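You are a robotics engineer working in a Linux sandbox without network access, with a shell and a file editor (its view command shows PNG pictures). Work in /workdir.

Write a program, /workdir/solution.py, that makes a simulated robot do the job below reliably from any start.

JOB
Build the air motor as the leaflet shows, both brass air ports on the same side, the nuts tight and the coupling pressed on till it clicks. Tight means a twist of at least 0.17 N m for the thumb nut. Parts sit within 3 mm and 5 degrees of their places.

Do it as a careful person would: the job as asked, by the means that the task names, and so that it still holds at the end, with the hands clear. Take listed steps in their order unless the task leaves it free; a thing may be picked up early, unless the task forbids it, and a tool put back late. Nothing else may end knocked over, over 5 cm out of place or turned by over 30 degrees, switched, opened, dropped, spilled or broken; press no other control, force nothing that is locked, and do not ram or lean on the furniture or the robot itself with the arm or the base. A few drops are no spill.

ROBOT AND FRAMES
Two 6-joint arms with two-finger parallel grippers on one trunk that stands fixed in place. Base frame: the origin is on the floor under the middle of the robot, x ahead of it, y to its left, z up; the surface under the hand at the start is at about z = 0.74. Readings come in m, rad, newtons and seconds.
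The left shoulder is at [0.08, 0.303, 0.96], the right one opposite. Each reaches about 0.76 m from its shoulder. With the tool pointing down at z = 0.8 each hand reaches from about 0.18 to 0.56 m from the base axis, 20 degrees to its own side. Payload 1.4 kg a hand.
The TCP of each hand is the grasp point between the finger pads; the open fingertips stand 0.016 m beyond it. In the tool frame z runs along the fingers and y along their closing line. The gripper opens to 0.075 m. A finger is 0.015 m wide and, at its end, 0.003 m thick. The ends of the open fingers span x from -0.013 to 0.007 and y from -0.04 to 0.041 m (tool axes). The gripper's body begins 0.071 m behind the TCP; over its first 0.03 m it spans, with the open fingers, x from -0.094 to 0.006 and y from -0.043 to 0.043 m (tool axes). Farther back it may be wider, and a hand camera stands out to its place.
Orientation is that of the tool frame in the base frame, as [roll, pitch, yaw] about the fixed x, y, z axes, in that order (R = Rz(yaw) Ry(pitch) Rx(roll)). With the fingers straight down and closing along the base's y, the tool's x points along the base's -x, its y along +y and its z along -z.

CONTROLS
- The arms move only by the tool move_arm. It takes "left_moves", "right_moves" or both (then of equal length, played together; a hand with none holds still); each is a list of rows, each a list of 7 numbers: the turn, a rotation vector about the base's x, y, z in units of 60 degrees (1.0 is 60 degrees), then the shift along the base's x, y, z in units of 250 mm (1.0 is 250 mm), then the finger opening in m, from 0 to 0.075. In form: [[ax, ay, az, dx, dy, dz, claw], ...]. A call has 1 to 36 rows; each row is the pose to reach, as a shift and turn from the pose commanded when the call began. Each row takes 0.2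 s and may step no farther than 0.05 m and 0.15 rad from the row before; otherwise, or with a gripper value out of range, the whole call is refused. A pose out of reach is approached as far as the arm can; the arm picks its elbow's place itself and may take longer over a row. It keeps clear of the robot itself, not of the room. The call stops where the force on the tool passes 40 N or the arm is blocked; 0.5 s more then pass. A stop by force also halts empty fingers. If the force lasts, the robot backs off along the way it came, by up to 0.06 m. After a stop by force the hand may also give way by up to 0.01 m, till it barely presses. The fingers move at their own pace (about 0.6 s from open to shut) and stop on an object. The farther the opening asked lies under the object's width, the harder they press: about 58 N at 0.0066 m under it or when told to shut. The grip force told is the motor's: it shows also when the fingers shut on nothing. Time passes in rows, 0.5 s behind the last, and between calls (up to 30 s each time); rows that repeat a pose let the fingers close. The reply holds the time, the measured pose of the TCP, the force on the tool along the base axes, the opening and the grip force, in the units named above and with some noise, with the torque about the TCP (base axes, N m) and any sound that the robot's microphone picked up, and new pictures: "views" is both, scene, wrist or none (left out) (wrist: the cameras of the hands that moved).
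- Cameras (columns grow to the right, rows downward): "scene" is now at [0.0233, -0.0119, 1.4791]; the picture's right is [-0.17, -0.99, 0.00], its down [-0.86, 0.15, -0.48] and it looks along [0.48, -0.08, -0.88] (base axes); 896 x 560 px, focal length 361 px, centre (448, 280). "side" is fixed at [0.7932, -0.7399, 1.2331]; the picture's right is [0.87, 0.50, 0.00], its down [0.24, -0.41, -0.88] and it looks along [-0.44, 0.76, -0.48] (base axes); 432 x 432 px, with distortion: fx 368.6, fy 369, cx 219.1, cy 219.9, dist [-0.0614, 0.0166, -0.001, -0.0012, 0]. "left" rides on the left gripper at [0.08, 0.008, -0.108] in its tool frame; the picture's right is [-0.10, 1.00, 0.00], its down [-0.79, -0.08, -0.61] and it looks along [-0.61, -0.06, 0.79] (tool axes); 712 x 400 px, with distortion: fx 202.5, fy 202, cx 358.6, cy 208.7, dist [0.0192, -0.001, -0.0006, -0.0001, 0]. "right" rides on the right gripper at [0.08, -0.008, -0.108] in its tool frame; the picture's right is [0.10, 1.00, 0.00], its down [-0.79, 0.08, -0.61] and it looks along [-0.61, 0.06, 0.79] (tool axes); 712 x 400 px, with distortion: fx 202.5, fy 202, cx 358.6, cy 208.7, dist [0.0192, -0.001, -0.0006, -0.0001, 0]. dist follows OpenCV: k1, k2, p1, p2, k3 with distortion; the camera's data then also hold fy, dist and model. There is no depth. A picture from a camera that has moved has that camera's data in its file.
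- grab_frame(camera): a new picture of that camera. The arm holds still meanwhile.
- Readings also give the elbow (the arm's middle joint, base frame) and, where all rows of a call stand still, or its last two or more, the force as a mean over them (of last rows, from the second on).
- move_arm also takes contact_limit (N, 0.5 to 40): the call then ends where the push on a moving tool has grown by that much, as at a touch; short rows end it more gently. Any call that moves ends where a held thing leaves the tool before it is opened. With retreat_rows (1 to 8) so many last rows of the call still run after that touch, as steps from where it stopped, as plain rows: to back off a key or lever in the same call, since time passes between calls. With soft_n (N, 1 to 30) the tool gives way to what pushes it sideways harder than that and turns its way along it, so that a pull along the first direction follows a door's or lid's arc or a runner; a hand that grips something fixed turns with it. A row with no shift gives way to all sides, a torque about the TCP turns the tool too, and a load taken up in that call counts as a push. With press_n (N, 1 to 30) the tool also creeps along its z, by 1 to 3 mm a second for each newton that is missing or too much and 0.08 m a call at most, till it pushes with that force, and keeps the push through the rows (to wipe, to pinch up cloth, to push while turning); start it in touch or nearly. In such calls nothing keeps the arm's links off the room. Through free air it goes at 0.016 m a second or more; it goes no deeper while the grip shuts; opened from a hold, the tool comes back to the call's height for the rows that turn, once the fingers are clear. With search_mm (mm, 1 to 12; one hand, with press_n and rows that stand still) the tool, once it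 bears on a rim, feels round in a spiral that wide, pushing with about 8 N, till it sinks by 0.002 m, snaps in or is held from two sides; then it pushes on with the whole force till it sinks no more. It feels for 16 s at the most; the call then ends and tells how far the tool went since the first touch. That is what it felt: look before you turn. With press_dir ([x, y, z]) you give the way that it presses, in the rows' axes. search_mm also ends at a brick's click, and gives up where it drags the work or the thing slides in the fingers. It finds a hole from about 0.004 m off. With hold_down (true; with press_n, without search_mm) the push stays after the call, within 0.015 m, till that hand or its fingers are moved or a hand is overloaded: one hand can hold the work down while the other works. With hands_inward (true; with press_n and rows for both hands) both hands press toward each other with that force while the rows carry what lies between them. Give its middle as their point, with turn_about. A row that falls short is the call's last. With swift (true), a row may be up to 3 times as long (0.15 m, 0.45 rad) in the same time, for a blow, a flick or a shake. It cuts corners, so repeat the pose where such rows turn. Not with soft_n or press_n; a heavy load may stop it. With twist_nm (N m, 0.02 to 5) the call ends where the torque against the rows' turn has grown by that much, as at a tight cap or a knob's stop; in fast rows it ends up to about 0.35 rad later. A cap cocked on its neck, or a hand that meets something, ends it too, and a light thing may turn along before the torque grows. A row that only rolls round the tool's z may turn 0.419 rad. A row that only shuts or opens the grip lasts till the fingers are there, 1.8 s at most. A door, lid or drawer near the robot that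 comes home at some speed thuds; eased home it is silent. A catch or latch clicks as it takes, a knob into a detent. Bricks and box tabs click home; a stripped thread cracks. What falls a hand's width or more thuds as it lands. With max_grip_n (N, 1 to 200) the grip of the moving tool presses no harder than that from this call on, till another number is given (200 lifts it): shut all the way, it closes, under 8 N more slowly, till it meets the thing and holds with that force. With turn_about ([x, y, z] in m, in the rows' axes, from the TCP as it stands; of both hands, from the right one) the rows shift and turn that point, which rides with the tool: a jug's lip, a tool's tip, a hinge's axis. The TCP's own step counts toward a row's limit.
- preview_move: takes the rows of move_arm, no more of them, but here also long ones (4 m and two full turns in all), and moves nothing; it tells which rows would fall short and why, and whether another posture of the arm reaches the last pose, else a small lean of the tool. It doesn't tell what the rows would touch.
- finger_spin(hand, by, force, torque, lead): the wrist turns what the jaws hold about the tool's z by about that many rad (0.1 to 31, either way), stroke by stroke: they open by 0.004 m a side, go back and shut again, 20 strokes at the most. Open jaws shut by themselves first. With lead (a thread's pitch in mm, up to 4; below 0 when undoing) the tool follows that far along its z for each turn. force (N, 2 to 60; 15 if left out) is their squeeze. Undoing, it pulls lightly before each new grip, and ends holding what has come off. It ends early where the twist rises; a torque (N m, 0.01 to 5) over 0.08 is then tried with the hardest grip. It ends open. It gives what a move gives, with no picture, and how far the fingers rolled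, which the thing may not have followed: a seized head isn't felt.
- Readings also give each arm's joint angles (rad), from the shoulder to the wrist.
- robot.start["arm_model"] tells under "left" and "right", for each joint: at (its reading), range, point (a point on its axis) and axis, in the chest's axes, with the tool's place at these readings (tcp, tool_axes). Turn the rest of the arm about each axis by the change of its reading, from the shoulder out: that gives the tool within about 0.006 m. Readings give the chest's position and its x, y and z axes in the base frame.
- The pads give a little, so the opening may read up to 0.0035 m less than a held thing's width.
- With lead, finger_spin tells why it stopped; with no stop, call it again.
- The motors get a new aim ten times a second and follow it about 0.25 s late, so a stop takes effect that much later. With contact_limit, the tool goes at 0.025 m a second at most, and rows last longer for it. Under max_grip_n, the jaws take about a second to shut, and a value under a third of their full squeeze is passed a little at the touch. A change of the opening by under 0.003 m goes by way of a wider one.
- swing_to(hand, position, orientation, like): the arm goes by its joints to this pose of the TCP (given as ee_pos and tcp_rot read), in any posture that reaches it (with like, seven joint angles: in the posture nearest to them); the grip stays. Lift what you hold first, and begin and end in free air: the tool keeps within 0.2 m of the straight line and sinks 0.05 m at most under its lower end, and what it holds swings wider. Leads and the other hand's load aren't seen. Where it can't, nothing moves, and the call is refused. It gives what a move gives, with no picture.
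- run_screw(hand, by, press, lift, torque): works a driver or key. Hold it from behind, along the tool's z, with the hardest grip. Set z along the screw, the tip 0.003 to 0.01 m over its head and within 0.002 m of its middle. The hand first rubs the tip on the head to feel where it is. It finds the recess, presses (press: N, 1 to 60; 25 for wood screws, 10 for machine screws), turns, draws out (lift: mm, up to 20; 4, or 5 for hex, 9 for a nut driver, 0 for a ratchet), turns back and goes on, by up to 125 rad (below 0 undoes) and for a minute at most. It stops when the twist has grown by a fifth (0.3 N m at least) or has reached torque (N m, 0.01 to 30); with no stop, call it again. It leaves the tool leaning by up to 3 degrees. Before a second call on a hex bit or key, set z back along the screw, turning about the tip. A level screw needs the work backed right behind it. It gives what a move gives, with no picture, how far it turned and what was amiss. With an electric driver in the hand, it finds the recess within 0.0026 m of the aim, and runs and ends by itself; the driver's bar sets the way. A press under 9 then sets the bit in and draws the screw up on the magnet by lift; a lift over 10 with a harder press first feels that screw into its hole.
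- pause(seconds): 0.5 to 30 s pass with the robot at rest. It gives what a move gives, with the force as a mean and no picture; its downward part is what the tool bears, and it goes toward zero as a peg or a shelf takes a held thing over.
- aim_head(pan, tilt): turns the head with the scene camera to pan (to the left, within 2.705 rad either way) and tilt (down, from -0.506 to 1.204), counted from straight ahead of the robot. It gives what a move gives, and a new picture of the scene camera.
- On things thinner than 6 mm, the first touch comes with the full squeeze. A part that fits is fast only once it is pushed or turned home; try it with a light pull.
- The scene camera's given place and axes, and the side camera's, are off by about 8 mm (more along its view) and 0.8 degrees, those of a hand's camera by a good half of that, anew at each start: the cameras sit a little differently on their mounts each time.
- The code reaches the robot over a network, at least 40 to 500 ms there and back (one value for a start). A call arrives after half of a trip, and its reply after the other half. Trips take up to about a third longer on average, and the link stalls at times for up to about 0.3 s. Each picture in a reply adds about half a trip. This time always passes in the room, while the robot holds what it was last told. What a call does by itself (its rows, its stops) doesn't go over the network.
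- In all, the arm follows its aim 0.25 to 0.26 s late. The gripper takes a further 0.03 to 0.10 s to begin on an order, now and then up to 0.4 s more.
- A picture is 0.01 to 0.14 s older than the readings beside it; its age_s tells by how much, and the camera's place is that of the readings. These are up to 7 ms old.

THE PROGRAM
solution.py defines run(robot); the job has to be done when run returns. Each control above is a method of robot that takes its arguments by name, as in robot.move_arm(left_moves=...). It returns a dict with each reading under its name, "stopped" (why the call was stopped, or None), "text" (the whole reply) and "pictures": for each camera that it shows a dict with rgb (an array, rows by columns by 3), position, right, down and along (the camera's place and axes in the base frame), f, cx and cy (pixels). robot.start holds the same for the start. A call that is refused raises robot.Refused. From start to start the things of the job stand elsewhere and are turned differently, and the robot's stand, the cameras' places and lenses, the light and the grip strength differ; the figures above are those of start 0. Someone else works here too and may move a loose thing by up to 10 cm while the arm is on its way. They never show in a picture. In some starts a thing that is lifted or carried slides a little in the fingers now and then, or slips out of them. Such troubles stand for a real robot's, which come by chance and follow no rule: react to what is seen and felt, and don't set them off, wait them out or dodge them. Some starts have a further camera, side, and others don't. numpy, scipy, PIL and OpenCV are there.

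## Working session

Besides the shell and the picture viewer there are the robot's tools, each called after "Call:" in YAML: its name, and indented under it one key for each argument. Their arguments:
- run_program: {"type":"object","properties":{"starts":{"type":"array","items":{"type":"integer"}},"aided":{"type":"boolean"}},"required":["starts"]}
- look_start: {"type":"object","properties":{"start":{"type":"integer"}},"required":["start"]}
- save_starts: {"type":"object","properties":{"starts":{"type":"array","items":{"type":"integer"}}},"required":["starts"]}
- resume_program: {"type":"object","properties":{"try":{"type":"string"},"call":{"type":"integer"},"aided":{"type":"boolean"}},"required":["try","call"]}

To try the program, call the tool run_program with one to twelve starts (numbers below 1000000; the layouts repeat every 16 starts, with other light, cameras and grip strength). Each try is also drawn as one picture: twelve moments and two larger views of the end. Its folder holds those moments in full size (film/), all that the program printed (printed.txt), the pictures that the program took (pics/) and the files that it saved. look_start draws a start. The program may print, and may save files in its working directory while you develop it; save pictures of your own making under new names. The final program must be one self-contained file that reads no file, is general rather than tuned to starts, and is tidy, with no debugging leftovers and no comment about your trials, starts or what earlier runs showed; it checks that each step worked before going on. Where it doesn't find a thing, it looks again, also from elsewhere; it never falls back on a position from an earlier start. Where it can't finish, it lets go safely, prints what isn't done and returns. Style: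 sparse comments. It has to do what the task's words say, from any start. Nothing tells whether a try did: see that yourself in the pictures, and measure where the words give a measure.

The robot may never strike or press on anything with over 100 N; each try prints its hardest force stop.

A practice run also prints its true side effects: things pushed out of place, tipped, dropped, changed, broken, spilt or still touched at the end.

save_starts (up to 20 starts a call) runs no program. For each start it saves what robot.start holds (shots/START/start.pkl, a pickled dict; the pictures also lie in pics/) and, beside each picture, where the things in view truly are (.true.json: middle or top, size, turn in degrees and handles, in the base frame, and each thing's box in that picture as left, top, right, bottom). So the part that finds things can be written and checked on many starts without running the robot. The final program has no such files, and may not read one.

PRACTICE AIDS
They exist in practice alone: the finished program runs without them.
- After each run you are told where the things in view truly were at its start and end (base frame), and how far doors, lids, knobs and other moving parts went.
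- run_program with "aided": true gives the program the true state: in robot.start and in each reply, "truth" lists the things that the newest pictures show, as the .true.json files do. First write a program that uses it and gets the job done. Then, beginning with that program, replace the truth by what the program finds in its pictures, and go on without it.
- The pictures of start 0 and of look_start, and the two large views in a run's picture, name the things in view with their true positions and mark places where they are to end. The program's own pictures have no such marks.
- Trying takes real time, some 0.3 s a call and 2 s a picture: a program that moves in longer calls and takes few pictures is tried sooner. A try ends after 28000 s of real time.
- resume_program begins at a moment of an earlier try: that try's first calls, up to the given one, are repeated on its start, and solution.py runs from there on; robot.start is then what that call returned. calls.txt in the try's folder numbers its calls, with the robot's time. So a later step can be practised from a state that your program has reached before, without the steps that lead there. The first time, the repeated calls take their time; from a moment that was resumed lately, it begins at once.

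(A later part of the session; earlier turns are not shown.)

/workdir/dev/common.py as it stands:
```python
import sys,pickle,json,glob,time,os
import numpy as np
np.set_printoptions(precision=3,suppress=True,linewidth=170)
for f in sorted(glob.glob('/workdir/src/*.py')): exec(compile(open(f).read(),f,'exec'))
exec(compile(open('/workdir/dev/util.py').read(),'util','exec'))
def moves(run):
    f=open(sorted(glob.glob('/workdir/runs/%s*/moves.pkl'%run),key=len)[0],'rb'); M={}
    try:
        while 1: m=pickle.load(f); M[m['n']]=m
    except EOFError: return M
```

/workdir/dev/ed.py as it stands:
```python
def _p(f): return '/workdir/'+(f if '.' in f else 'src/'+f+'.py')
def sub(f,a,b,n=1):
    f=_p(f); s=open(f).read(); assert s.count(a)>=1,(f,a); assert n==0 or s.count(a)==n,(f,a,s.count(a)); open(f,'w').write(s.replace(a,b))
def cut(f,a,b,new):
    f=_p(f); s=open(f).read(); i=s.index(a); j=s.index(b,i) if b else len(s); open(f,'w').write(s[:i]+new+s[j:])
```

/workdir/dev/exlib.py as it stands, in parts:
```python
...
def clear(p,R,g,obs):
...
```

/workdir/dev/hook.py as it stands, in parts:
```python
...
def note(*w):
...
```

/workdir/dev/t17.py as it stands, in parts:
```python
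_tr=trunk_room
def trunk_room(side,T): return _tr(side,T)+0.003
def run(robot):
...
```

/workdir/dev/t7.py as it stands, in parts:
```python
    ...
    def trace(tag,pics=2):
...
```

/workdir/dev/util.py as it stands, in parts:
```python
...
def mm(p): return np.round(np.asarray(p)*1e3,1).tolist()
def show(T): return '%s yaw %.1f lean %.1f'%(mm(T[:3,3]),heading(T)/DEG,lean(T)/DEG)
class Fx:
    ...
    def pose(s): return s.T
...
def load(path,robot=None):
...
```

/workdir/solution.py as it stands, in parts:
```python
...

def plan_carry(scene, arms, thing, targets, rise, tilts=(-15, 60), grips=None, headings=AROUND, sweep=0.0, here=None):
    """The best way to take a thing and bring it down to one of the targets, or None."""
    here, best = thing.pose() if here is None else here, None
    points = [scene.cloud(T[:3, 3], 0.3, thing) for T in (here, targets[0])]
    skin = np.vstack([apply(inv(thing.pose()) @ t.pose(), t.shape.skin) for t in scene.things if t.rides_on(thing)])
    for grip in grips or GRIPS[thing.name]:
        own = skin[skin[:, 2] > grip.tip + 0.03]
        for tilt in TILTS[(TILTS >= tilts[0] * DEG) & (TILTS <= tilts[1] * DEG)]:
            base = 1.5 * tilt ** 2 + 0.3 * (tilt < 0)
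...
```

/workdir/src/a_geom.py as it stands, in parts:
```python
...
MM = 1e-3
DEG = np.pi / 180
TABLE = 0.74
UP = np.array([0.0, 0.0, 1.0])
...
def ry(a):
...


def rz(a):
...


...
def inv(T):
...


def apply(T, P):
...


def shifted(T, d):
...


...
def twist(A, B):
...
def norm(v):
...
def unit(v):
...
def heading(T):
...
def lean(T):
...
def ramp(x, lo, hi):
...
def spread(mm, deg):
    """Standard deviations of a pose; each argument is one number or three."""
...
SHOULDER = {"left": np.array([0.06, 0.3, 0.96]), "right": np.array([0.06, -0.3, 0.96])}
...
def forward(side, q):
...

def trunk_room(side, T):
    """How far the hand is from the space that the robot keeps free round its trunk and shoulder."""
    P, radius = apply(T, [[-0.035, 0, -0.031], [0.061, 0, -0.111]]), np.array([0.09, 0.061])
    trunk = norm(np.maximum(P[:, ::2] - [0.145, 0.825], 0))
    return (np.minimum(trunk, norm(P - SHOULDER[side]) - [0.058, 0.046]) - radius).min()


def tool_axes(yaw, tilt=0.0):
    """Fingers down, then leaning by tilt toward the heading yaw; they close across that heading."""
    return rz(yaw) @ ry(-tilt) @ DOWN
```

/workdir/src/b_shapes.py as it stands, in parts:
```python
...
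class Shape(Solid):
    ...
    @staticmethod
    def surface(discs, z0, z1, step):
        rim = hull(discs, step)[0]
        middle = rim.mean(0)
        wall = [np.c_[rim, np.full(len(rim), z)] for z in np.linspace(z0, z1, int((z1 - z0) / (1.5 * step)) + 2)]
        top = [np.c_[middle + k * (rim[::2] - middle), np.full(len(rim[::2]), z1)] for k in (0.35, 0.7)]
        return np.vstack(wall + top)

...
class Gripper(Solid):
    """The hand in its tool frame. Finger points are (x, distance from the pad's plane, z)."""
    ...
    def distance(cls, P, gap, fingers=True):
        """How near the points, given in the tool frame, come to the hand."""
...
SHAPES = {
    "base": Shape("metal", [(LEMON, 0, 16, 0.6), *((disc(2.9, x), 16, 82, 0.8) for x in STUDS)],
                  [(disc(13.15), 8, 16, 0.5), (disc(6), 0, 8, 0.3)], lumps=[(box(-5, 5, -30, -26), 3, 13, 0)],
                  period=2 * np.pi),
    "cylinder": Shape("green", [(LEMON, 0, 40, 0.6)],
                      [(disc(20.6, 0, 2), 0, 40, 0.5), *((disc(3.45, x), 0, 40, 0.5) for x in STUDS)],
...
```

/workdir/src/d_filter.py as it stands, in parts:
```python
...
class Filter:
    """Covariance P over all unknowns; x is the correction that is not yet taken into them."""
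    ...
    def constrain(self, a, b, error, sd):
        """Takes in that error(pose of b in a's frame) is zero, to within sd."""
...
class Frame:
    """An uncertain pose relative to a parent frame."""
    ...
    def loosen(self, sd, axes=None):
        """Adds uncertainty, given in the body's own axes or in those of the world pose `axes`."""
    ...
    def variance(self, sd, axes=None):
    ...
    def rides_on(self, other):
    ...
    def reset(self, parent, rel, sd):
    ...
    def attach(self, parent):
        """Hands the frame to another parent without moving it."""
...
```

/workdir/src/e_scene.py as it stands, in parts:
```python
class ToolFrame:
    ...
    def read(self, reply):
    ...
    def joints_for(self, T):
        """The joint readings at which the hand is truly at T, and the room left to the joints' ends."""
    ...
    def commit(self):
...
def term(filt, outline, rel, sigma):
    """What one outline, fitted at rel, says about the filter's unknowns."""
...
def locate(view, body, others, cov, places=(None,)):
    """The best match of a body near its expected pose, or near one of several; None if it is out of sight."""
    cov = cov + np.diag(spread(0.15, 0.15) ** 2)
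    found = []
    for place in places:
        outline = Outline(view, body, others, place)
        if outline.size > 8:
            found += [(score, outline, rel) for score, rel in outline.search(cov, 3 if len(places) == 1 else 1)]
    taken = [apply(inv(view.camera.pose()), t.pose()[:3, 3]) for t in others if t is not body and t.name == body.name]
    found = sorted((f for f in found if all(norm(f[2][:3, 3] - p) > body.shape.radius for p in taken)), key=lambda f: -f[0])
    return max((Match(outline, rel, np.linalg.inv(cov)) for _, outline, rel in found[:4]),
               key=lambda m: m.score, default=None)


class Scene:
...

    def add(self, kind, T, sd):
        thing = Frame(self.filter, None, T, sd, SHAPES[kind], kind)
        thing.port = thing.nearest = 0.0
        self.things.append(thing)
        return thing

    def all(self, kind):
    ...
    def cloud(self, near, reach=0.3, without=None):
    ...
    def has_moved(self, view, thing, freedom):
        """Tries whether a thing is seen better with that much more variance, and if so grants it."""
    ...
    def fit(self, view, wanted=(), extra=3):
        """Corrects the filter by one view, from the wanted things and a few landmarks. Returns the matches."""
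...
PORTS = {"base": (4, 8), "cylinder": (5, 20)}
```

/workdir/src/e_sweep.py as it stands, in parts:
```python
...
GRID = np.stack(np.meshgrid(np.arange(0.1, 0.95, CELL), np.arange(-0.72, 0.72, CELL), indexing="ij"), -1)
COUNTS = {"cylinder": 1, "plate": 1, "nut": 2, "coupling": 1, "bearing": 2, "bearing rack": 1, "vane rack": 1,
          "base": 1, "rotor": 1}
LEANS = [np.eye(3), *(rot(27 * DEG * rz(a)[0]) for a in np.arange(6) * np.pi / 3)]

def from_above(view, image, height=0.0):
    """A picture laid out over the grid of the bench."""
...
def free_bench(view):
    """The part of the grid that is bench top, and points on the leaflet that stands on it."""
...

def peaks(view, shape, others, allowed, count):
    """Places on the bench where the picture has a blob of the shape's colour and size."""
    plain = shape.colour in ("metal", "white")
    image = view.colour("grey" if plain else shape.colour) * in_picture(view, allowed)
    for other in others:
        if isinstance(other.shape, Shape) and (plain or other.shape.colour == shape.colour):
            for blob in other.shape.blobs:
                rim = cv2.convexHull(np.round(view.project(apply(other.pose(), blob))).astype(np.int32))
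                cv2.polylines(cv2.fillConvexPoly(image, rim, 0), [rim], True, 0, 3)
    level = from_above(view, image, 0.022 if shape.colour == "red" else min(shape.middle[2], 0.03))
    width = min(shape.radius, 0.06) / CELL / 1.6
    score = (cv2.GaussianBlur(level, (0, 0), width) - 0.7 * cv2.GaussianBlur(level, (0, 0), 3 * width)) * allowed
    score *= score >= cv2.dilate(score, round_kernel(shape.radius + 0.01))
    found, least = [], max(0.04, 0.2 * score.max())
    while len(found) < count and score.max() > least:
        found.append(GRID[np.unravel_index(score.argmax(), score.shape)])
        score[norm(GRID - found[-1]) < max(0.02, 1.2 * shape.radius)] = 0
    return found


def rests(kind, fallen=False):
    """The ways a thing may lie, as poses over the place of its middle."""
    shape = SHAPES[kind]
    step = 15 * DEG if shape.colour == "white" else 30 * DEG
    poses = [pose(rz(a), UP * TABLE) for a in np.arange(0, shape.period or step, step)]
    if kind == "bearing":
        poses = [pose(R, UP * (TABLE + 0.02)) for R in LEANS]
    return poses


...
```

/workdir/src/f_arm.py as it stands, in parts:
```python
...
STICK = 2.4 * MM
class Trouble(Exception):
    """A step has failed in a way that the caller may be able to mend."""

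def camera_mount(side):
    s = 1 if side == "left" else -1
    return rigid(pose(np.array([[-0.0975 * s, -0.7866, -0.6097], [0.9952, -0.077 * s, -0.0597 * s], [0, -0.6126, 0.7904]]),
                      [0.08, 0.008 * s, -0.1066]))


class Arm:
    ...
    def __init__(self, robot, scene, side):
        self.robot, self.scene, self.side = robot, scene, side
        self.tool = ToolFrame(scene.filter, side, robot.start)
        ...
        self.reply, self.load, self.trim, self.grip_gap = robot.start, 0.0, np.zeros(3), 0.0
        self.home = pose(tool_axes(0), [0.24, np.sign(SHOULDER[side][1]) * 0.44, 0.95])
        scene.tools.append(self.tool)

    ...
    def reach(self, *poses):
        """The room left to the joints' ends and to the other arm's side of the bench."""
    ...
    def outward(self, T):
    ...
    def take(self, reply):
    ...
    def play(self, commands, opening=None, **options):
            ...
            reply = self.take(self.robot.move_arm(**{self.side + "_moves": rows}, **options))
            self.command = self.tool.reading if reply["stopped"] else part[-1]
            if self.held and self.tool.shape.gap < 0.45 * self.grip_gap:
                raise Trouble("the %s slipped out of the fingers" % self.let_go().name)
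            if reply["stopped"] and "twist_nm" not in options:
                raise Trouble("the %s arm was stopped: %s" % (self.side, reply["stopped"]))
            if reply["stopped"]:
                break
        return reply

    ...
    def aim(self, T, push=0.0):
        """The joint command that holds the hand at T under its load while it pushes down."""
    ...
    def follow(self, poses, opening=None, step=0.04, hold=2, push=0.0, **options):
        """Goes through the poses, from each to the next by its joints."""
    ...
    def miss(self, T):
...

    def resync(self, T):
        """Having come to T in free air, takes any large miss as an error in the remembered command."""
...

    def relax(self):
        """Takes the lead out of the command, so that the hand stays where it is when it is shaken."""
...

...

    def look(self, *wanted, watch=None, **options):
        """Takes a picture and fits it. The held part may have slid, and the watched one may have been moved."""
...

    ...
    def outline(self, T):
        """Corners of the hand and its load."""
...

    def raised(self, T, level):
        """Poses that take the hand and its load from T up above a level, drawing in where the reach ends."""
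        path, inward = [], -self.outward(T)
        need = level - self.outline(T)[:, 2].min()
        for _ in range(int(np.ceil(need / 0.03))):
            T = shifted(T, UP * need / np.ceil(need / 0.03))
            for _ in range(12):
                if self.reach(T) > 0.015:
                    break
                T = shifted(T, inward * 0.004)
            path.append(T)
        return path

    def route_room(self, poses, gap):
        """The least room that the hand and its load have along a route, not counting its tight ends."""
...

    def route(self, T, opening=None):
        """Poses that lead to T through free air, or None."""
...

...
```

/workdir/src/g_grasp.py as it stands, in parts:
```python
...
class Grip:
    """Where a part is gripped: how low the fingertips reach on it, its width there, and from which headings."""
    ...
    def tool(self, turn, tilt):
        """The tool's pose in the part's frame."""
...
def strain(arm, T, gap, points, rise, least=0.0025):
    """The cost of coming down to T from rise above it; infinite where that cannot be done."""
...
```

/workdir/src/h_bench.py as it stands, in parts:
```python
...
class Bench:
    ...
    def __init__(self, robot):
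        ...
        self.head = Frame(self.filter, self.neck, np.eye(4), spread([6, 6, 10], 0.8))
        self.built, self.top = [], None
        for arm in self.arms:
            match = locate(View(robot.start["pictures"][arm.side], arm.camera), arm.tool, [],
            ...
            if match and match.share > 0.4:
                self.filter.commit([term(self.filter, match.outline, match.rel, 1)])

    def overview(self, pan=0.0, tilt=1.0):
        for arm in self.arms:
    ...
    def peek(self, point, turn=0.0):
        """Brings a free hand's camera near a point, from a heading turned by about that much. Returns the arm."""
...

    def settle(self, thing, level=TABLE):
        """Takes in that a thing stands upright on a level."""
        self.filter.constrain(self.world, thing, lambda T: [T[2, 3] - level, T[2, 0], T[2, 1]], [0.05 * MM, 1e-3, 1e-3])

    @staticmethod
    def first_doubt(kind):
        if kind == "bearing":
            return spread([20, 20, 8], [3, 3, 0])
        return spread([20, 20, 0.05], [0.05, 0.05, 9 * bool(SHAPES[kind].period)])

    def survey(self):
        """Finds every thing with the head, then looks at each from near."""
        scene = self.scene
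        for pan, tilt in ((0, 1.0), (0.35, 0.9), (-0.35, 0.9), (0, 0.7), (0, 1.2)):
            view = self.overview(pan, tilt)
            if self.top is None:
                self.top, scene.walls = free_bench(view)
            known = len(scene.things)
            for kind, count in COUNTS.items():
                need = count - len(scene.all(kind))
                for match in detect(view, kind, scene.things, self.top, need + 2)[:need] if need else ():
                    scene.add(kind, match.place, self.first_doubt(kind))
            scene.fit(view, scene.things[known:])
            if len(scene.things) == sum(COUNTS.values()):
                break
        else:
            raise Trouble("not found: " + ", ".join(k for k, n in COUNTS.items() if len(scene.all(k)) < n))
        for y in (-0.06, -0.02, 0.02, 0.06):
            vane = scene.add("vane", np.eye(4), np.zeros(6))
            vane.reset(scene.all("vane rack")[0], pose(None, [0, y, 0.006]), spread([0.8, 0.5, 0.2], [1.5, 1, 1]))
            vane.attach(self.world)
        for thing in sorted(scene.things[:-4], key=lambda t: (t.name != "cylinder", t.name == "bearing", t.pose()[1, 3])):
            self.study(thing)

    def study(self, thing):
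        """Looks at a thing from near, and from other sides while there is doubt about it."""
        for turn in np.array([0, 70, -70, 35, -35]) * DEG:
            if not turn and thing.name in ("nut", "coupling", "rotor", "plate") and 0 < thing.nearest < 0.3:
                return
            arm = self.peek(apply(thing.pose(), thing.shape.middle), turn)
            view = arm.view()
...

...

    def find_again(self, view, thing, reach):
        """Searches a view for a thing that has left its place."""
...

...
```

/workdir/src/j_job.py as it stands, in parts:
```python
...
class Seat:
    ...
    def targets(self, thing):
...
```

```bash
cd /workdir; cp -r src src_033; cat dev/util.py; python3 - <<'E'
exec(open('/workdir/dev/ed.py').read())
cut('a_geom','def trunk_room','def tool_axes','''def trunk_room(side, T):
    """How far the hand is from the space that the robot keeps free round its trunk and shoulder."""
    P = apply(T, [[-0.035, 0, -0.031], [0.061, 0, -0.111], [0.084, 0, -0.123]])
    trunk = norm(np.maximum(P[:, ::2] - [[0.145, 0.825], [0.145, 0.825], [0.166, 0.865]], 0))
    return (np.minimum(trunk, norm(P - SHOULDER[side]) - [0.058, 0.046, 0.072]) - [0.09, 0.061, 0.016]).min()


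''')
sub('e_scene','''    taken = [apply(inv(view.camera.pose()), t.pose()[:3, 3]) for t in others if t is not body and t.name == body.name]
    found = sorted((f for f in found if all(norm(f[2][:3, 3] - p) > body.shape.radius for p in taken)), key=lambda f: -f[0])
''','''    for twin in (t for t in others if t is not body and t.name == body.name):
        p, depth = apply(inv(view.camera.pose()), twin.pose()[:3, 3]), 3 * np.sqrt(np.trace(cov[:3, :3]))
        found = [f for f in found if norm(np.cross(f[2][:3, 3], unit(p))) > body.shape.radius
                 or abs(norm(f[2][:3, 3]) - norm(p)) > body.shape.radius + depth]
    found.sort(key=lambda f: -f[0])
''')
sub('f_arm','''def camera_mount(side):''','''class Stopped(Trouble):
    """The robot has ended a move on its force reading."""


def camera_mount(side):''')
sub('f_arm','''        self.home = pose(''','''        self.adrift, self.failures = False, []
        self.home = pose(''')
sub('f_arm','''            self.command = self.tool.reading if reply["stopped"] else part[-1]
''','''            short = "out of reach" in reply["text"]
            self.command = self.tool.reading if reply["stopped"] or short else part[-1]
            self.adrift |= bool(reply["stopped"]) or short
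''')
sub('f_arm','''                raise Trouble("the %s arm was stopped: %s" % (self.side, reply["stopped"]))
            if reply["stopped"]:
                break
''','''                raise Stopped("the %s arm was stopped: %s" % (self.side, reply["stopped"]))
            if short and norm(commands[-1][:3, 3] - self.command[:3, 3]) > 0.015:
                raise Trouble("the %s arm fell short" % self.side)
            if reply["stopped"] or short:
                break
''')
cut('f_arm','    def resync','    def relax','')
cut('f_arm','    def look(self','    def surface','''    def look(self, *wanted, watch=None):
        """Takes a picture and fits it. The held part may have slid, and the watched one may have been moved."""
        for again in (0, 1):
            if again:
                self.take(self.robot.pause(seconds=0.7))
            view, T = self.view(), self.pose()
            if self.held:
                slide = self.held.variance(spread([0, 0, 4], 0), pose(None, T[:3, 3]))
                slide += self.held.variance(spread([0.5 + 3 * again, 0, 0.5 + 3 * again], [0, 6 + 8 * again, 0]), T)
                self.scene.has_moved(view, self.held, slide)
            if watch:
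                shove = watch.variance(spread([6, 6, 0], [0, 0, 8]), pose(None, watch.pose()[:3, 3]))
                self.scene.has_moved(view, watch, shove)
            found = self.scene.fit(view, wanted)
            if wanted[0] in found and len(set(found) & set(wanted)) >= min(2, len(wanted)):
                break
        return found

''')
cut('f_arm','    def raised','    def route_room','''    def raised(self, T, level):
        """Poses that take the hand and its load from T up above a level, drawing in where the reach ends."""
        path, need = [], level - self.outline(T)[:, 2].min()
        steps = int(np.ceil(need / 0.03))
        for i in range(steps):
            options = [shifted(T, UP * need / steps + k * 0.004 * self.outward(T)) for k in (*range(0, -14, -1), 1, 2, 3)]
            T = next((U for bend in (48 * DEG * (i > 0), 0) for U in options
                      if self.reach(U) > 0.015 and self.tool.joints_for(U)[0][2] > bend), options[0])
            path.append(T)
        return path

''')
cut('f_arm','    def route(self',None,'''    def route(self, T, opening=None, least=0.003):
        """Poses that lead to T through free air, or None. Corners are repeated so that they are not cut."""
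        start, best = self.pose(), (least, None)
        gap = max(self.tool.shape.gap, self.opening if opening is None else opening)
        routes = [(0, []), (0.85, []), (0.87, []), (0.89, []), (0.87, [self.home]), (0.835, [])]
        for level, via in routes[int(norm(T[:2, 3] - start[:2, 3]) > 0.04):]:
            up, down = self.raised(start, level), [T, *self.raised(T, level)]
            poses = [*up, *up[-1:] * 2, *via, *down[1:][-1:] * 2, *down[::-1]]
            best = max(best, (self.route_room([start, *poses], gap), poses), key=lambda b: b[0])
            if best[0] > 0.012:
                break
        return best[1]

    def travel(self, T, opening=None, route=None):
        route = route or self.route(T, opening)
        if not route:
            raise Trouble("no free way for the %s arm" % self.side)
        self.follow(route, opening, hold=4)
        self.trim = -STICK * UP
        if norm(self.miss(T)) > 0.025:
            raise Trouble("the %s hand did not get to its place" % self.side)

    def park(self):
        if norm(self.pose()[:3, 3] - self.home[:3, 3]) > 0.02:
            self.travel(self.home, route=self.route(self.home, least=-0.02))
        if self.adrift:
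            # After a move that was cut short, only an absolute move tells again what the robot is aiming at.
            T = forward(self.side, self.aim(self.home))
            self.take(self.robot.swing_to(hand=self.side, position=T[:3, 3].tolist(),
                                          orientation=Rotation.from_matrix(T[:3, :3]).as_euler("xyz").tolist()))
            self.command, self.adrift = T, False
''')
E
cat > /tmp/c3.py <<'E'
exec(open('/workdir/dev/common.py').read())
class S: pass
job=load('/workdir/runs/030_start3/ck31.pkl',S()); sc=job.scene; c=sc.all('coupling')[0]; print(show(c.pose())); arm=job.left
pts=sc.cloud(c.pose()[:3,3],0.3,c)
out=np.arctan2(*arm.outward(c.pose())[1::-1])
for tip,w in ((6,22),(10,22),(14,22),(17,22),(25.5,15)):
  for tilt in (45,50,55,58,60,62,64,66,68):
    row=[]
    for back in (2,0,-2,-4):
        g=Grip(tip,w,back=back); T=pose(None,c.pose()[:3,3])@g.tool(out,tilt*DEG)
        q,room=arm.tool.joints_for(T); floor=min(apply(T, p)[:, 2].min() for p in Gripper.BODY) - TABLE
        row.append('%5.0f %5.2f'%(q[2]/DEG if q is not None else -1,strain(arm,T,g.wide,pts,0.025)))
    print(tip,tilt,'floor %.0f'%(floor*1e3),' | '.join(row))
E
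python3 /tmp/c3.py
```

```text
def draw(v,outs,s=2,box=None):
    im=cv2.resize(v.rgb[...,::-1],None,fx=s,fy=s,interpolation=cv2.INTER_CUBIC)
    for o,rel in outs:
        for p,w in zip(v.pixels(apply(rel,o.P)),o.weight): cv2.circle(im,tuple(np.round(((p+0.5)*s-0.5)*16).astype(int).tolist()),8*(s>3)+4,(0,0,255) if w>=1 else (0,255,255),-1,cv2.LINE_AA,4)
    return im if box is None else im[box[1]*s:box[3]*s,box[0]*s:box[2]*s]
def truth(r):
    T={}
    for t in r['truth']: T.setdefault(t['name'].split()[-1],[]).append(t)
    return T
def f6(d): return np.round(np.asarray(d)*[1e3,1e3,1e3,57.3,57.3,57.3],1).tolist()
def mm(p): return np.round(np.asarray(p)*1e3,1).tolist()
def show(T): return '%s yaw %.1f lean %.1f'%(mm(T[:3,3]),heading(T)/DEG,lean(T)/DEG)
class Fx:
    def __init__(s,T,shape=None,name=''): s.T=T; s.shape=shape; s.name=name
    def pose(s): return s.T
import pickle,io,time,json,os
class _P(pickle.Pickler):
    def persistent_id(s,o):
        if isinstance(o,Shape): return 'shape:'+[k for k,v in SHAPES.items() if v is o][0]
        if type(o).__name__=='Spy': return 'robot:'
        if isinstance(o,type) and globals().get(o.__name__) is o and o.__module__==Scene.__module__: return 'class:'+o.__name__
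        if isinstance(o,View): o.maps={}; o.__dict__.pop('oriented',None); o.__dict__.pop('tone',None)
class _U(pickle.Unpickler):
    robot=None
    def persistent_load(s,p):
        k,n=p.split(':'); return SHAPES[n] if k=='shape' else globals()[n] if k=='class' else s.robot
def save(o,path):
    with open(path,'wb') as f: _P(f).dump(o)
def load(path,robot=None):
    with open(path,'rb') as f:
        u=_U(f); u.robot=robot; return u.load()
[759.5, 293.8, 740.1] yaw 0.0 lean 0.0
6 45 floor 27    -1   inf |    -1   inf |    -1   inf |    -1   inf
6 50 floor 14    28   inf |    24   inf |    16   inf |    -1   inf
6 55 floor 1    46   inf |    44   inf |    42   inf |    41   inf
6 58 floor -8    52   inf |    51   inf |    49   inf |    48   inf
6 60 floor -14    56   inf |    54   inf |    53   inf |    52   inf
6 62 floor -20    59   inf |    57   inf |    56   inf |    55   inf
6 64 floor -26    61   inf |    60   inf |    59   inf |    58   inf
6 66 floor -31    64   inf |    63   inf |    61   inf |    60   inf
6 68 floor -37    66   inf |    65   inf |    63   inf |    62   inf
10 45 floor 31    -1   inf |    -1   inf |    -1   inf |    -1   inf
10 50 floor 18    28   inf |    24   inf |    17   inf |    -1   inf
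10 55 floor 5    46   inf |    44   inf |    43   inf |    41   inf
10 58 floor -4    52   inf |    51   inf |    50   inf |    48   inf
10 60 floor -10    56   inf |    55   inf |    53   inf |    52   inf
10 62 floor -16    59   inf |    58   inf |    57   inf |    55   inf
10 64 floor -22    62   inf |    60   inf |    59   inf |    58   inf
10 66 floor -27    64   inf |    63   inf |    62   inf |    61   inf
10 68 floor -33    66   inf |    65   inf |    64   inf |    63   inf
14 45 floor 35    -1   inf |    -1   inf |    -1   inf |    -1   inf
14 50 floor 22    28   inf |    24   inf |    17   inf |    -1   inf
14 55 floor 9    46   inf |    44   inf |    43   inf |    41   inf
14 58 floor -0    53   inf |    51   inf |    50   inf |    48   inf
14 60 floor -6    56   inf |    55   inf |    54   inf |    52   inf
14 62 floor -12    59   inf |    58   inf |    57   inf |    56   inf
14 64 floor -18    62   inf |    61   inf |    60   inf |    58   inf
14 66 floor -23    64   inf |    63   inf |    62   inf |    61   inf
14 68 floor -29    66   inf |    65   inf |    64   inf |    63   inf
17 45 floor 38    -1   inf |    -1   inf |    -1   inf |    -1   inf
17 50 floor 25    28   inf |    24   inf |    17   inf |    -1   inf
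17 55 floor 12    46   inf |    45   inf |    43   inf |    41   inf
17 58 floor 3    53   inf |    51   inf |    50   inf |    48   inf
17 60 floor -3    56   inf |    55   inf |    54   inf |    52   inf
17 62 floor -9    59   inf |    58   inf |    57   inf |    56   inf
17 64 floor -15    62   inf |    61   inf |    60   inf |    59   inf
17 66 floor -20    64   inf |    63   inf |    62   inf |    61   inf
17 68 floor -26    66   inf |    65   inf |    64   inf |    63   inf
25.5 45 floor 46    -1   inf |    -1   inf |    -1   inf |    -1   inf
25.5 50 floor 34    28   inf |    24   inf |    17   inf |    -1   inf
25.5 55 floor 20    46  1.18 |    45  1.22 |    43  1.27 |    41  1.28
25.5 58 floor 11    53   inf |    52   inf |    50   inf |    49   inf
25.5 60 floor 6    57   inf |    55   inf |    54   inf |    53   inf
25.5 62 floor -0    60   inf |    59   inf |    57   inf |    56   inf
25.5 64 floor -6    62   inf |    61   inf |    60   inf |    59   inf
25.5 66 floor -12    65   inf |    64   inf |    63   inf |    62   inf
25.5 68 floor -18    67   inf |    66   inf |    65   inf |    64   inf
```

```bash
cd /workdir; cat > /tmp/c3.py <<'E'
exec(open('/workdir/dev/common.py').read())
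class S: pass
job=load('/workdir/runs/030_start3/ck31.pkl',S()); sc=job.scene; c=sc.all('coupling')[0]; print(show(c.pose())); arm=job.left
pts=sc.cloud(c.pose()[:3,3],0.3,c)
out=np.arctan2(*arm.outward(c.pose())[1::-1])
for t in sc.things: print(t.name,show(t.pose()))
for tip,w in ((14,22),(17,22),(25.5,15)):
  for tilt in (52,55,):
   for a in (-30,-15,0,15,30):
        g=Grip(tip,w,back=-1); T=pose(None,c.pose()[:3,3])@g.tool(out+a*DEG,tilt*DEG)
        q,room=arm.tool.joints_for(T); floor=min(apply(T, p)[:, 2].min() for p in Gripper.BODY) - TABLE
        P=apply(inv(T),pts)
        print(tip,tilt,a,'floor %.0f'%(floor*1e3),np.round(q/DEG) if q is not None else None,'%.2f'%room,mm([Gripper.distance(P - h * T[2, :3], g.wide) for h in (0,0.012,0.03)]))
E
python3 /tmp/c3.py
```

```text
[759.5, 293.8, 740.1] yaw 0.0 lean 0.0
cylinder [354.5, 98.2, 739.9] yaw 72.3 lean 0.3
plate [499.2, -309.9, 740.0] yaw 146.3 lean 0.1
nut [503.7, -142.1, 740.0] yaw -0.0 lean 0.0
nut [409.4, -133.1, 740.0] yaw -0.0 lean 0.0
coupling [759.5, 293.8, 740.1] yaw 0.0 lean 0.0
bearing [574.5, 192.0, 766.0] yaw 0.1 lean 0.0
bearing [569.3, 256.7, 761.7] yaw 2.9 lean 28.0
bearing rack [574.7, 247.0, 740.0] yaw -0.0 lean 0.1
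vane rack [569.3, -164.7, 739.9] yaw 0.0 lean 0.2
base [469.3, 172.2, 740.0] yaw -123.1 lean 0.2
rotor [383.8, 299.2, 739.8] yaw 33.8 lean 0.2
vane [569.4, -224.8, 745.9] yaw -0.3 lean 0.4
vane [569.3, -184.5, 745.9] yaw 0.3 lean 0.2
vane [569.5, -144.4, 746.0] yaw 0.2 lean 0.3
vane [569.5, -104.3, 746.0] yaw 0.0 lean 0.4
14 52 -30 floor 18 None -1.00 [26.7, 26.7, 30.0]
14 52 -15 floor 18 [  3.  86.  24.  19. -17. -14.] 0.06 [1.5, 13.5, 30.0]
14 52 0 floor 18 [ 1. 81. 34. 12. -3. -2.] 0.23 [1.5, 9.9, 15.6]
14 52 15 floor 18 [-2. 85. 25. 18. 11.  9.] 0.08 [1.5, 12.1, 30.0]
14 52 30 floor 18 None -1.00 [2.0, 13.6, 30.0]
14 55 -30 floor 9 None -1.00 [26.7, 26.7, 26.7]
14 55 -15 floor 9 [  4.  80.  38.   8. -17. -13.] 0.30 [-7.0, 4.7, 22.7]
14 55 0 floor 9 [ 1. 78. 44.  3. -3. -2.] 0.40 [-6.9, 4.6, 10.1]
14 55 15 floor 9 [-3. 80. 38.  7. 12.  8.] 0.31 [-6.7, 4.6, 12.6]
14 55 30 floor 9 None -1.00 [1.7, 4.6, 18.8]
17 52 -30 floor 21 None -1.00 [26.7, 26.7, 30.0]
17 52 -15 floor 21 [  3.  86.  24.  19. -17. -14.] 0.06 [4.5, 16.5, 30.0]
17 52 0 floor 21 [ 1. 81. 34. 13. -3. -2.] 0.23 [4.5, 9.9, 30.0]
17 52 15 floor 21 [-2. 85. 25. 19. 11.  9.] 0.08 [4.5, 12.1, 30.0]
17 52 30 floor 21 None -1.00 [4.6, 16.6, 30.0]
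17 55 -30 floor 12 None -1.00 [26.7, 26.7, 26.7]
17 55 -15 floor 12 [  4.  80.  38.   8. -17. -13.] 0.30 [-4.1, 7.4, 25.9]
17 55 0 floor 12 [ 1. 77. 44.  4. -3. -2.] 0.40 [-3.9, 7.6, 12.0]
17 55 15 floor 12 [-3. 80. 38.  8. 12.  8.] 0.31 [-4.1, 7.4, 12.7]
17 55 30 floor 12 None -1.00 [1.9, 7.5, 19.1]
25.5 52 -30 floor 29 None -1.00 [26.7, 26.7, 30.0]
25.5 52 -15 floor 29 [  3.  85.  24.  20. -17. -14.] 0.06 [13.0, 25.0, 30.0]
25.5 52 0 floor 29 [ 1. 80. 34. 14. -3. -2.] 0.23 [9.9, 11.9, 30.0]
25.5 52 15 floor 29 [-2. 84. 25. 19. 11.  9.] 0.08 [12.1, 12.0, 30.0]
25.5 52 30 floor 29 None -1.00 [13.1, 19.1, 30.0]
25.5 55 -30 floor 20 None -1.00 [26.7, 26.7, 30.0]
25.5 55 -15 floor 20 [  4.  79.  38.   9. -17. -13.] 0.30 [4.2, 15.8, 30.0]
25.5 55 0 floor 20 [ 1. 76. 44.  4. -3. -2.] 0.41 [4.1, 9.9, 30.0]
25.5 55 15 floor 20 [-3. 79. 39.  9. 12.  8.] 0.31 [4.1, 12.3, 30.0]
25.5 55 30 floor 20 None -1.00 [4.1, 15.8, 30.0]
```

```bash
cd /workdir; cat > src/g_grasp.py <<'E'
# ---------------------------------------------------------------- choosing a grip

TILTS = np.array([0, 10, 20, 30, 38, 45, 50, 52.5, 55, 60, 62, 64, -15]) * DEG
AROUND = np.arange(-180, 180, 15) * DEG


class Grip:
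    """Where a part is gripped: how low the fingertips reach on it, its width there, and from which headings."""

    def __init__(self, tip, width, turns=None, back=0.0, room=22):
        self.tip, self.width, self.back = tip * MM, width * MM, back * MM
        self.turns = None if turns is None else np.array([t + k for t in turns for k in (0, 180)]) * DEG
        self.wide, self.narrow = min(0.075, self.width + room * MM), self.width + 0.008

    def tool(self, turn, tilt):
        """The tool's pose in the part's frame."""
        R = tool_axes(turn, tilt)
        pad = np.array([4 * MM * np.clip(tilt / (30 * DEG), -1, 1), 0, 0.016])
        return pose(R, rz(turn) @ [-self.back, 0, self.tip] - R @ pad)

    def holds(self, tilts):
        """Pairs of a cost and the tool's poses on the part that have it."""
        return [(1.5 * tilt ** 2 + 0.3 * (tilt < 0), [self.tool(a, tilt) for a in (AROUND if self.turns is None else self.turns)])
                for tilt in TILTS if tilts[0] - 0.1 < tilt / DEG < tilts[1] + 0.1]


class Pinch(Grip):
    """A grip on a round part that lies on its side, at the given angles between the fingers and its axis."""

    def __init__(self, kind, angles):
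        radius, place = LYING[kind]
        super().__init__(place - 4, 2 * radius, ())
        self.angles = np.array(angles) * DEG

    def holds(self, tilts):
        ways = [tool_axes(np.pi * (a < 0), a) for a in self.angles]
        return [(0.0, [pose(R, UP * (self.tip + 0.004) - 0.0105 * R[:, 2]) for R in ways])]


GRIPS = {"base": [Grip(5, 54, (-33, 33)), Grip(8, 54, (-33, 33))], "cylinder": [Grip(16, 54, (-33, 33))],
         "plate": [Grip(2.5, 54, (-30, 0, 30)), Grip(6, 54, (-30, 0, 30))], "rotor": [Grip(55, 10, range(0, 180, 15))],
         "bearing": [Grip(4.5, 26)], "nut": [Grip(16, 24)],
         "vane": [Grip(28, 3, (0,), 3), Grip(31, 3, (0,), 3.5), Grip(31.5, 3, (-7, 7), 3.5)],
         "coupling": [Grip(10, 22), Grip(16.5, 22, back=-1), Grip(26.5, 15, back=-1.5)]}
SHAFT, FLANKS, NUT = Grip(63, 10, range(0, 180, 15)), Grip(44, 55.5, (-8, 0, 8), -1), Grip(18, 24, room=11)
WEIGHTS = {"base": 4.0, "cylinder": 1.7, "plate": 2.5, "rotor": 2.5, "bearing": 0.2, "vane": 0.0, "nut": 0.4, "coupling": 0.3}


def strain(arm, T, gaps, points, rise, least=0.0025):
    """The cost of coming down to T from rise above it; infinite where that cannot be done."""
    room = arm.reach(T)
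    if room < 0.03:
        return np.inf
    room = min(room, arm.reach(shifted(T, UP * rise)))
    if room < 0.03 or arm.reach(shifted(T, 0.004 * arm.outward(T))) < 0:
        return np.inf
    floor = min(apply(T, p)[:, 2].min() for p in Gripper.BODY) - TABLE - 0.002
    P, q = apply(inv(T), points), arm.tool.joints_for(T)[0]
    free = min(floor, *(Gripper.distance(P - h * T[2, :3], gap) for h in (0, 0.012, 0.03) for gap in gaps))
    if free < least:
        return np.inf
    failed = sum(norm(d[:3]) < 0.08 and norm(d[3:]) < 0.35 for d in (twist(T, U) for U in arm.failures))
    stretched = 2 * ramp(q[2], 52 * DEG, 26 * DEG)
    return 0.04 / room + stretched + failed + (floor < 0.007) + 0.003 / (free - least + 0.001) + 0.1 * abs(q[5])


class Plan:
    """Which arm takes which thing, the tool's pose on the thing, and the thing's pose at the end."""

    def __init__(self, cost, arm, thing, grip, hold, target):
        self.cost, self.arm, self.thing, self.grip, self.hold, self.target = cost, arm, thing, grip, hold, target


def spun(targets, turns=AROUND):
    return [pose(rz(a) @ T[:3, :3], T[:3, 3]) for T in targets for a in turns]


def best_end(arm, grip, ends, points, rise):
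    """The cheapest of the tool poses at which a part might be left, as (cost, pose)."""
    return min(((strain(arm, T, (grip.width, grip.narrow), points, rise, -0.001), T) for T in ends), key=lambda e: e[0])


def plan_carry(scene, arms, thing, targets, rise, tilts=(-15, 60), grips=None, sweep=0.0, here=None):
    """The best way to take a thing, unless it is held already, and bring it down to one of the targets; or None."""
    here, best = thing.pose() if here is None else here, None
    points = [scene.cloud(T[:3, 3], 0.3, thing) for T in (here, targets[0])]
    for arm in arms:
        if arm.held is thing:
            ends = [T @ inv(thing.rel) for T in (targets if thing.shape.period else spun(targets))]
            cost, end = best_end(arm, arm.grip, ends, points[1], rise)
            return Plan(cost, arm, thing, arm.grip, inv(thing.rel), end @ thing.rel) if cost < np.inf else None
    skin = np.vstack([apply(inv(thing.pose()) @ t.pose(), t.shape.skin) for t in scene.things if t.rides_on(thing)])
    for grip in grips or GRIPS[thing.name]:
        own = skin[skin[:, 2] > grip.tip + 0.03]
        for base, holds in grip.holds(tilts):
            for arm in (a for a in arms if not a.held and (not best or best.cost > base + 0.4)):
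                end = None
                for hold in holds:
                    cost = base + strain(arm, here @ hold, [grip.wide], points[0], 0.025)
                    if cost == np.inf or Gripper.distance(apply(inv(hold), own), grip.wide, False) < 0.001:
                        continue
                    if end is None or grip.turns is not None:
                        ends = [T @ h for T in targets for h in (holds if grip.turns is None else [hold])]
                        more, end = best_end(arm, grip, ends, points[1], rise)
                    if sweep and more < np.inf:
                        more += max(strain(arm, here @ pose(rz(a)) @ hold, [grip.width], points[0], rise)
                                    for a in np.linspace(0, sweep, 6)[1:-1])
                    if cost + more < (best.cost if best else np.inf):
                        best = Plan(cost + more, arm, thing, grip, hold, end @ inv(hold))
        if best:
            break
    return best
E
grep -n "ROLL_STIFF\|headings" src/*.py | cut -c1-160; grep -n "PICK bearing" runs/033_start*/dev.log | cut -c1-220 | head -30
```

```text
src/g_grasp.py:8:    """Where a part is gripped: how low the fingertips reach on it, its width there, and from which headings."""
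src/i_hands.py:138:    def fetch(self, thing, targets, rise, tilts=(-15, 60), headings=AROUND):
src/i_hands.py:141:            return plan_carry(self.scene, self.arms, thing, targets(), rise, tilts, None, headings, here=here)
src/j_job.py:6:    def __init__(self, on, place, entry, stages, play, tilts=(-15, 30), turn=0.0, headings=AROUND):
src/j_job.py:8:        self.entry, self.stages, self.tilts, self.headings = entry * MM, np.array(stages) * MM, tilts, headings
src/j_job.py:20:ROLL_STIFFNESS = 7.0
src/j_job.py:41:        plan = self.fetch(thing, lambda: seat.targets(thing), seat.rise, seat.tilts, seat.headings)
src/j_job.py:188:            seat = Seat(self.base, [0, 0, 8], 8, (4,), spread([0.15, 0.15, 0.1], 0.2), (-15, 38), headings=(0, np.pi))
src/j_job.py:351:        twists, angle = [], TIGHT / ROLL_STIFFNESS + 0.9 * DEG
runs/033_start16/dev.log:52:  52   97.2 PICK bearing left 1.99 [523.7, 95.9, 786.4] yaw -90.0 lean 180.0 [340.6, 1.5, 772.5] yaw 90.1 lean 180.0
runs/033_start16/dev.log:83: 114  211.4 PICK bearing left 1.52 [355.2, 200.0, 760.5] yaw 164.5 lean 180.0 [340.9, 1.5, 772.5] yaw 89.9 lean 180.0
runs/033_start18/dev.log:61:  71  126.1 PICK bearing left 1.72 [527.5, 241.6, 786.4] yaw 135.0 lean 180.0 [339.7, 0.9, 772.5] yaw 90.0 lean 180.0
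runs/033_start18/dev.log:257: 392  653.4 PICK bearing left 0.80 [528.1, 291.4, 786.5] yaw -180.0 lean 180.0 [338.9, 0.7, 832.0] yaw 135.3 lean 179.9
runs/033_start19/dev.log:54:  54   99.1 PICK bearing left 1.94 [580.4, 194.6, 786.5] yaw 60.0 lean 180.0 [341.3, -21.1, 772.5] yaw 90.2 lean 180.0
runs/033_start19/dev.log:251: 382  632.9 PICK bearing left 1.32 [572.2, 269.4, 779.4] yaw 106.9 lean 151.4 [340.6, -21.3, 832.1] yaw 135.3 lean 180.0
runs/033_start21/dev.log:52:  50  108.2 PICK bearing left 1.68 [530.9, 337.9, 786.5] yaw -180.0 lean 180.0 [340.5, -0.6, 772.5] yaw 89.8 lean 180.0
runs/033_start21/dev.log:268: 407  788.9 PICK bearing left 1.59 [529.1, 427.4, 776.5] yaw -180.0 lean 179.9 [340.4, -2.6, 832.0] yaw 135.0 lean 179.9
runs/033_start23/dev.log:54:  56  113.6 PICK bearing left 1.77 [528.3, 196.7, 786.5] yaw 120.0 lean 180.0 [340.5, 1.7, 772.5] yaw 90.2 lean 180.0
runs/033_start23/dev.log:270: 415  764.7 PICK bearing left 1.66 [526.4, 282.3, 776.5] yaw 135.0 lean 180.0 [338.8, 0.8, 832.0] yaw 135.7 lean 179.9
runs/033_start26/dev.log:51:  50  109.5 PICK bearing left 1.63 [416.1, 330.3, 786.5] yaw -180.0 lean 180.0 [340.3, 1.0, 772.5] yaw 90.1 lean 180.0
runs/033_start27/dev.log:53:  52   95.8 PICK bearing left 2.51 [528.0, 163.2, 776.5] yaw 120.0 lean 180.0 [340.0, 1.6, 772.5] yaw 90.1 lean 180.0
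runs/033_start27/dev.log:83: 108  202.8 PICK bearing left 1.52 [360.7, 199.1, 760.5] yaw 165.0 lean 180.0 [339.4, 1.6, 772.5] yaw 90.1 lean 179.9
runs/033_start27/dev.log:114: 163  305.7 PICK bearing left 1.51 [360.4, 198.3, 760.5] yaw 164.8 lean 180.0 [338.5, 1.2, 772.6] yaw 90.2 lean 179.9
runs/033_start27/dev.log:307: 485  825.0 PICK bearing left 1.65 [523.7, 210.6, 776.4] yaw 120.0 lean 180.0 [337.4, -0.4, 832.1] yaw 135.2 lean 179.9
runs/033_start30/dev.log:56:  58  117.1 PICK bearing left 1.74 [524.9, 192.4, 786.4] yaw 135.1 lean 180.0 [341.2, -18.1, 772.5] yaw 90.3 lean 180.0
runs/033_start31/dev.log:62:  75  137.0 PICK bearing left 1.69 [518.2, 243.3, 786.4] yaw -179.9 lean 180.0 [339.4, -0.8, 772.5] yaw 89.4 lean 180.0
runs/033_start31/dev.log:264: 405  669.1 PICK bearing left 1.42 [521.1, 317.4, 780.2] yaw -106.4 lean 162.0 [337.4, -0.0, 832.0] yaw 134.4 lean 170.0
```

```bash
cd /workdir; python3 - <<'E'
exec(open('/workdir/dev/ed.py').read())
sub('g_grasp','grips=None, sweep=0.0, here=None):','grips=None, headings=AROUND, sweep=0.0, here=None):')
sub('g_grasp','''            ends = [T @ inv(thing.rel) for T in (targets if thing.shape.period else spun(targets))]
            cost, end = best_end(arm, arm.grip, ends, points[1], rise)
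''','''            turns = [0] if thing.shape.period else np.subtract(headings, heading(inv(thing.rel)) + np.pi)
            cost, end = best_end(arm, arm.grip, [T @ inv(thing.rel) for T in spun(targets, turns)], points[1], rise)
''')
sub('g_grasp','''                        ends = [T @ h for T in targets for h in (holds if grip.turns is None else [hold])]
                        more, end = best_end(arm, grip, ends, points[1], rise)
''','''                        turns = np.subtract(headings, heading(hold) + np.pi) if grip.turns is None else [0]
                        more, end = best_end(arm, grip, [T @ hold for T in spun(targets, turns)], points[1], rise)
''')
sub('g_grasp','''    return [pose(rz(a) @ T[:3, :3], T[:3, 3]) for T in targets for a in turns]''','''    return [T @ pose(rz(a)) for T in targets for a in turns]''')

# sweep
sub('e_sweep','''LEANS = [''','''# Round parts that may fall over: the radius that they then lie on, and the middle of that stretch.
LYING = {"nut": (12.1, 20), "coupling": (10.9, 13), "rotor": (18, 33)}
LEANS = [''')
sub('e_sweep','def peaks(view, shape, others, allowed, count):','def peaks(view, shape, others, allowed, count, level):')
sub('e_sweep','''    level = from_above(view, image, 0.022 if shape.colour == "red" else min(shape.middle[2], 0.03))
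''','''    image = from_above(view, image, level + (0.022 if shape.colour == "red" else min(shape.middle[2], 0.03)))
''')
sub('e_sweep','cv2.GaussianBlur(level, (0, 0), width) - 0.7 * cv2.GaussianBlur(level, (0, 0), 3 * width)','cv2.GaussianBlur(image, (0, 0), width) - 0.7 * cv2.GaussianBlur(image, (0, 0), 3 * width)')
cut('e_sweep','def rests(',None,'''def on_side(kind, turn):
    """The pose of a part that lies on its side, its x axis down and its middle over the origin."""
    return pose(rz(turn) @ ry(np.pi / 2), UP * LYING[kind][0] * MM) @ pose(None, -SHAPES[kind].middle)


def lying(T):
    return lean(T) > 50 * DEG


def rests(kind, fallen):
    """The ways a thing may rest over the origin, as groups of poses with their spread."""
    shape = SHAPES[kind]
    step, side = (15 if shape.colour == "white" else 30) * DEG, max(4, shape.radius / MM / 8)
    poses = [pose(rz(a)) for a in np.arange(0, shape.period or step, step)]
    if kind == "bearing":
        poses = [pose(R, UP * 0.02) for R in LEANS] + poses * fallen
    groups = [(poses, spread([side, side, 0.5], [0.5, 0.5, 0.3 * step / DEG]))]
    if fallen and kind in LYING:
        groups.append(([on_side(kind, a) for a in np.arange(12) * step], spread([0.5, 5, 5], [9, 0.5, 0.5])))
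    return groups


def detect(view, kind, others, allowed, count=4, fallen=False, level=0.0):
    """Matches of a kind of thing within a region, the best first."""
    shape, matches, found = SHAPES[kind], [], []
    body = Frame(Filter(), None, np.eye(4), np.zeros(6), shape, kind)
    for x, y in peaks(view, shape, others, allowed, count, level):
        for poses, sd in rests(kind, fallen):
            match = locate(view, body, others, np.diag(sd ** 2), [shifted(T, [x, y, TABLE + level]) for T in poses])
            if match and match.share > 0.5 and match.score > 0.75:
                matches.append(match)
    for match in sorted(matches, key=lambda m: 0.03 * lying(m.place) - m.score):
        if all(norm(apply(match.place, shape.middle) - apply(m.place, shape.middle)) > 0.012 for m in found):
            found.append(match)
    return found
''')
sub('e_scene','''    def add(self, kind, T, sd):
        thing = Frame(self.filter, None, T, sd, SHAPES[kind], kind)
''','''    def add(self, kind):
        thing = Frame(self.filter, None, np.eye(4), np.zeros(6), SHAPES[kind], kind)
''')

cut('h_bench','    def settle','    def study(self','''    def settle(self, thing, level=TABLE):
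        """Takes in that a thing stands upright on a level, or lies on its side there."""
        axis = 0 if lying(thing.pose()) else 2
        level += 0 if axis else LYING[thing.name][0] * MM
        self.filter.constrain(self.world, thing, lambda T: [T[2, 3] - level, *np.delete(T[2, :3], axis)], [0.05 * MM, 1e-3, 1e-3])

    def found_at(self, thing, T):
        """Starts afresh with a thing that one picture shows at T."""
        sd = spread([20, 20, 0.05], [0.05, 0.05, 9 * bool(thing.shape.period or lying(T))])
        thing.reset(self.world, T, np.zeros(6))
        thing.loosen(spread([20, 20, 8], [3, 3, 0]) if thing.name == "bearing" else sd, pose(None, T[:3, 3]))
        thing.nearest = 0.0

    def survey(self, number=0):
        """Finds every thing with the head, then looks at each from near."""
        scene, pans = self.scene, np.array([0, 0.35, -0.35, 0, 0]) + 0.1 * np.sin(2 * number)
        scene.things.clear()
        self.filter.P = np.pad(self.doubt, (0, len(self.filter.x) - len(self.doubt)))
        for pan, tilt in zip(pans, (1.0, 0.9, 0.9, 0.7, 1.2)):
            view, known = self.overview(pan, tilt), len(scene.things)
            if not known:
                self.top, scene.walls = free_bench(view)
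            for kind, count in COUNTS.items():
                need = count - len(scene.all(kind))
                for match in detect(view, kind, scene.things, self.top, need + 2, number > 0)[:need] if need else ():
                    self.found_at(scene.add(kind), match.place)
            scene.fit(view, scene.things[known:])
            if len(scene.things) == sum(COUNTS.values()):
                break
        else:
            raise Trouble("not found: " + ", ".join(k for k, n in COUNTS.items() if len(scene.all(k)) < n))
        for y in (-0.06, -0.02, 0.02, 0.06):
            vane = scene.add("vane")
            vane.reset(scene.all("vane rack")[0], pose(None, [0, y, 0.006]), spread([0.8, 0.5, 0.2], [1.5, 1, 1]))
            vane.attach(self.world)
        for thing in sorted(scene.things[:-4], key=lambda t: (t.name != "cylinder", t.name == "bearing", t.pose()[1, 3])):
            self.study(thing)
        self.base = scene.all("base")[0]

''')
sub('h_bench','''        self.built, self.top = [], None
''','''        self.built, self.top, self.base, self.sought = [], None, None, None
''')
sub('h_bench','''                self.filter.commit([term(self.filter, match.outline, match.rel, 1)])
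''','''                self.filter.commit([term(self.filter, match.outline, match.rel, 1)])
        self.doubt = self.filter.P.copy()
''')
cut('h_bench','    def find_again',None,'''    def crown(self, thing):
        """The thing itself, or the top of what is built on it."""
        return next((t for t in self.built[::-1] if t.name in ("plate", "cylinder") and t.rides_on(thing)), thing)

    def find_again(self, view, thing, reach):
        """Searches a view for a thing that has left its place."""
        others = [t for t in self.scene.things if not t.rides_on(thing)] + self.scene.tools
        part, before = self.crown(thing), thing.pose()
        rel, region = inv(before) @ part.pose(), self.top * (norm(GRID - apply(before, thing.shape.middle)[:2]) < reach)
        matches = detect(view, part.name, others, region, 4, True, rel[2, 3])
        if matches:
            T = matches[0].place @ inv(rel)
            note("  FOUND", thing.name, show(before), "->", show(T), " ".join("%.2f" % m.score for m in matches))
            if part is thing:
                thing.port = 0.0
            if thing.name in PORTS and np.cos(heading(T) - heading(before)) < 0:
                T = T @ pose(rz(np.pi))
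            self.found_at(thing, T)
            self.scene.fit(view, [part], 0)
        return bool(matches)

    def examine(self, thing):
        """Looks anew from near at a thing that may have been disturbed."""
        part = self.crown(thing)
        arm = self.peek(apply(part.pose(), part.shape.middle))
        if part is not thing:
            arm.look(part, thing, watch=thing)
        else:
            if thing.name in LYING:
                self.find_again(arm.view(), thing, 0.06)
            thing.nearest = 0.0
            self.study(thing)

    def take_stock(self):
        """Checks with the head that the loose things are where they were, and follows those that are not."""
        view = self.overview()
        loose = [t for t in self.scene.things if t.parent is self.world and "rack" not in t.name]
        found = self.scene.fit(view, [self.crown(t) for t in loose])
        for thing in loose:
            T, part = thing.pose(), self.crown(thing)
            if thing.name == "vane" or T[2, 3] > TABLE + 0.005 and norm(T[:2, 3] - self.base.pose()[:2, 3]) < 0.04 and part in found:
                continue
            lost = part not in found or found[part].merit < 0.75
            if lost and (self.find_again(view, thing, 0.2) or thing is self.sought and self.find_again(view, thing, 2)) \\
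                    or thing is self.sought:
                self.examine(thing)
''')
E
```

```text
(no output)
```

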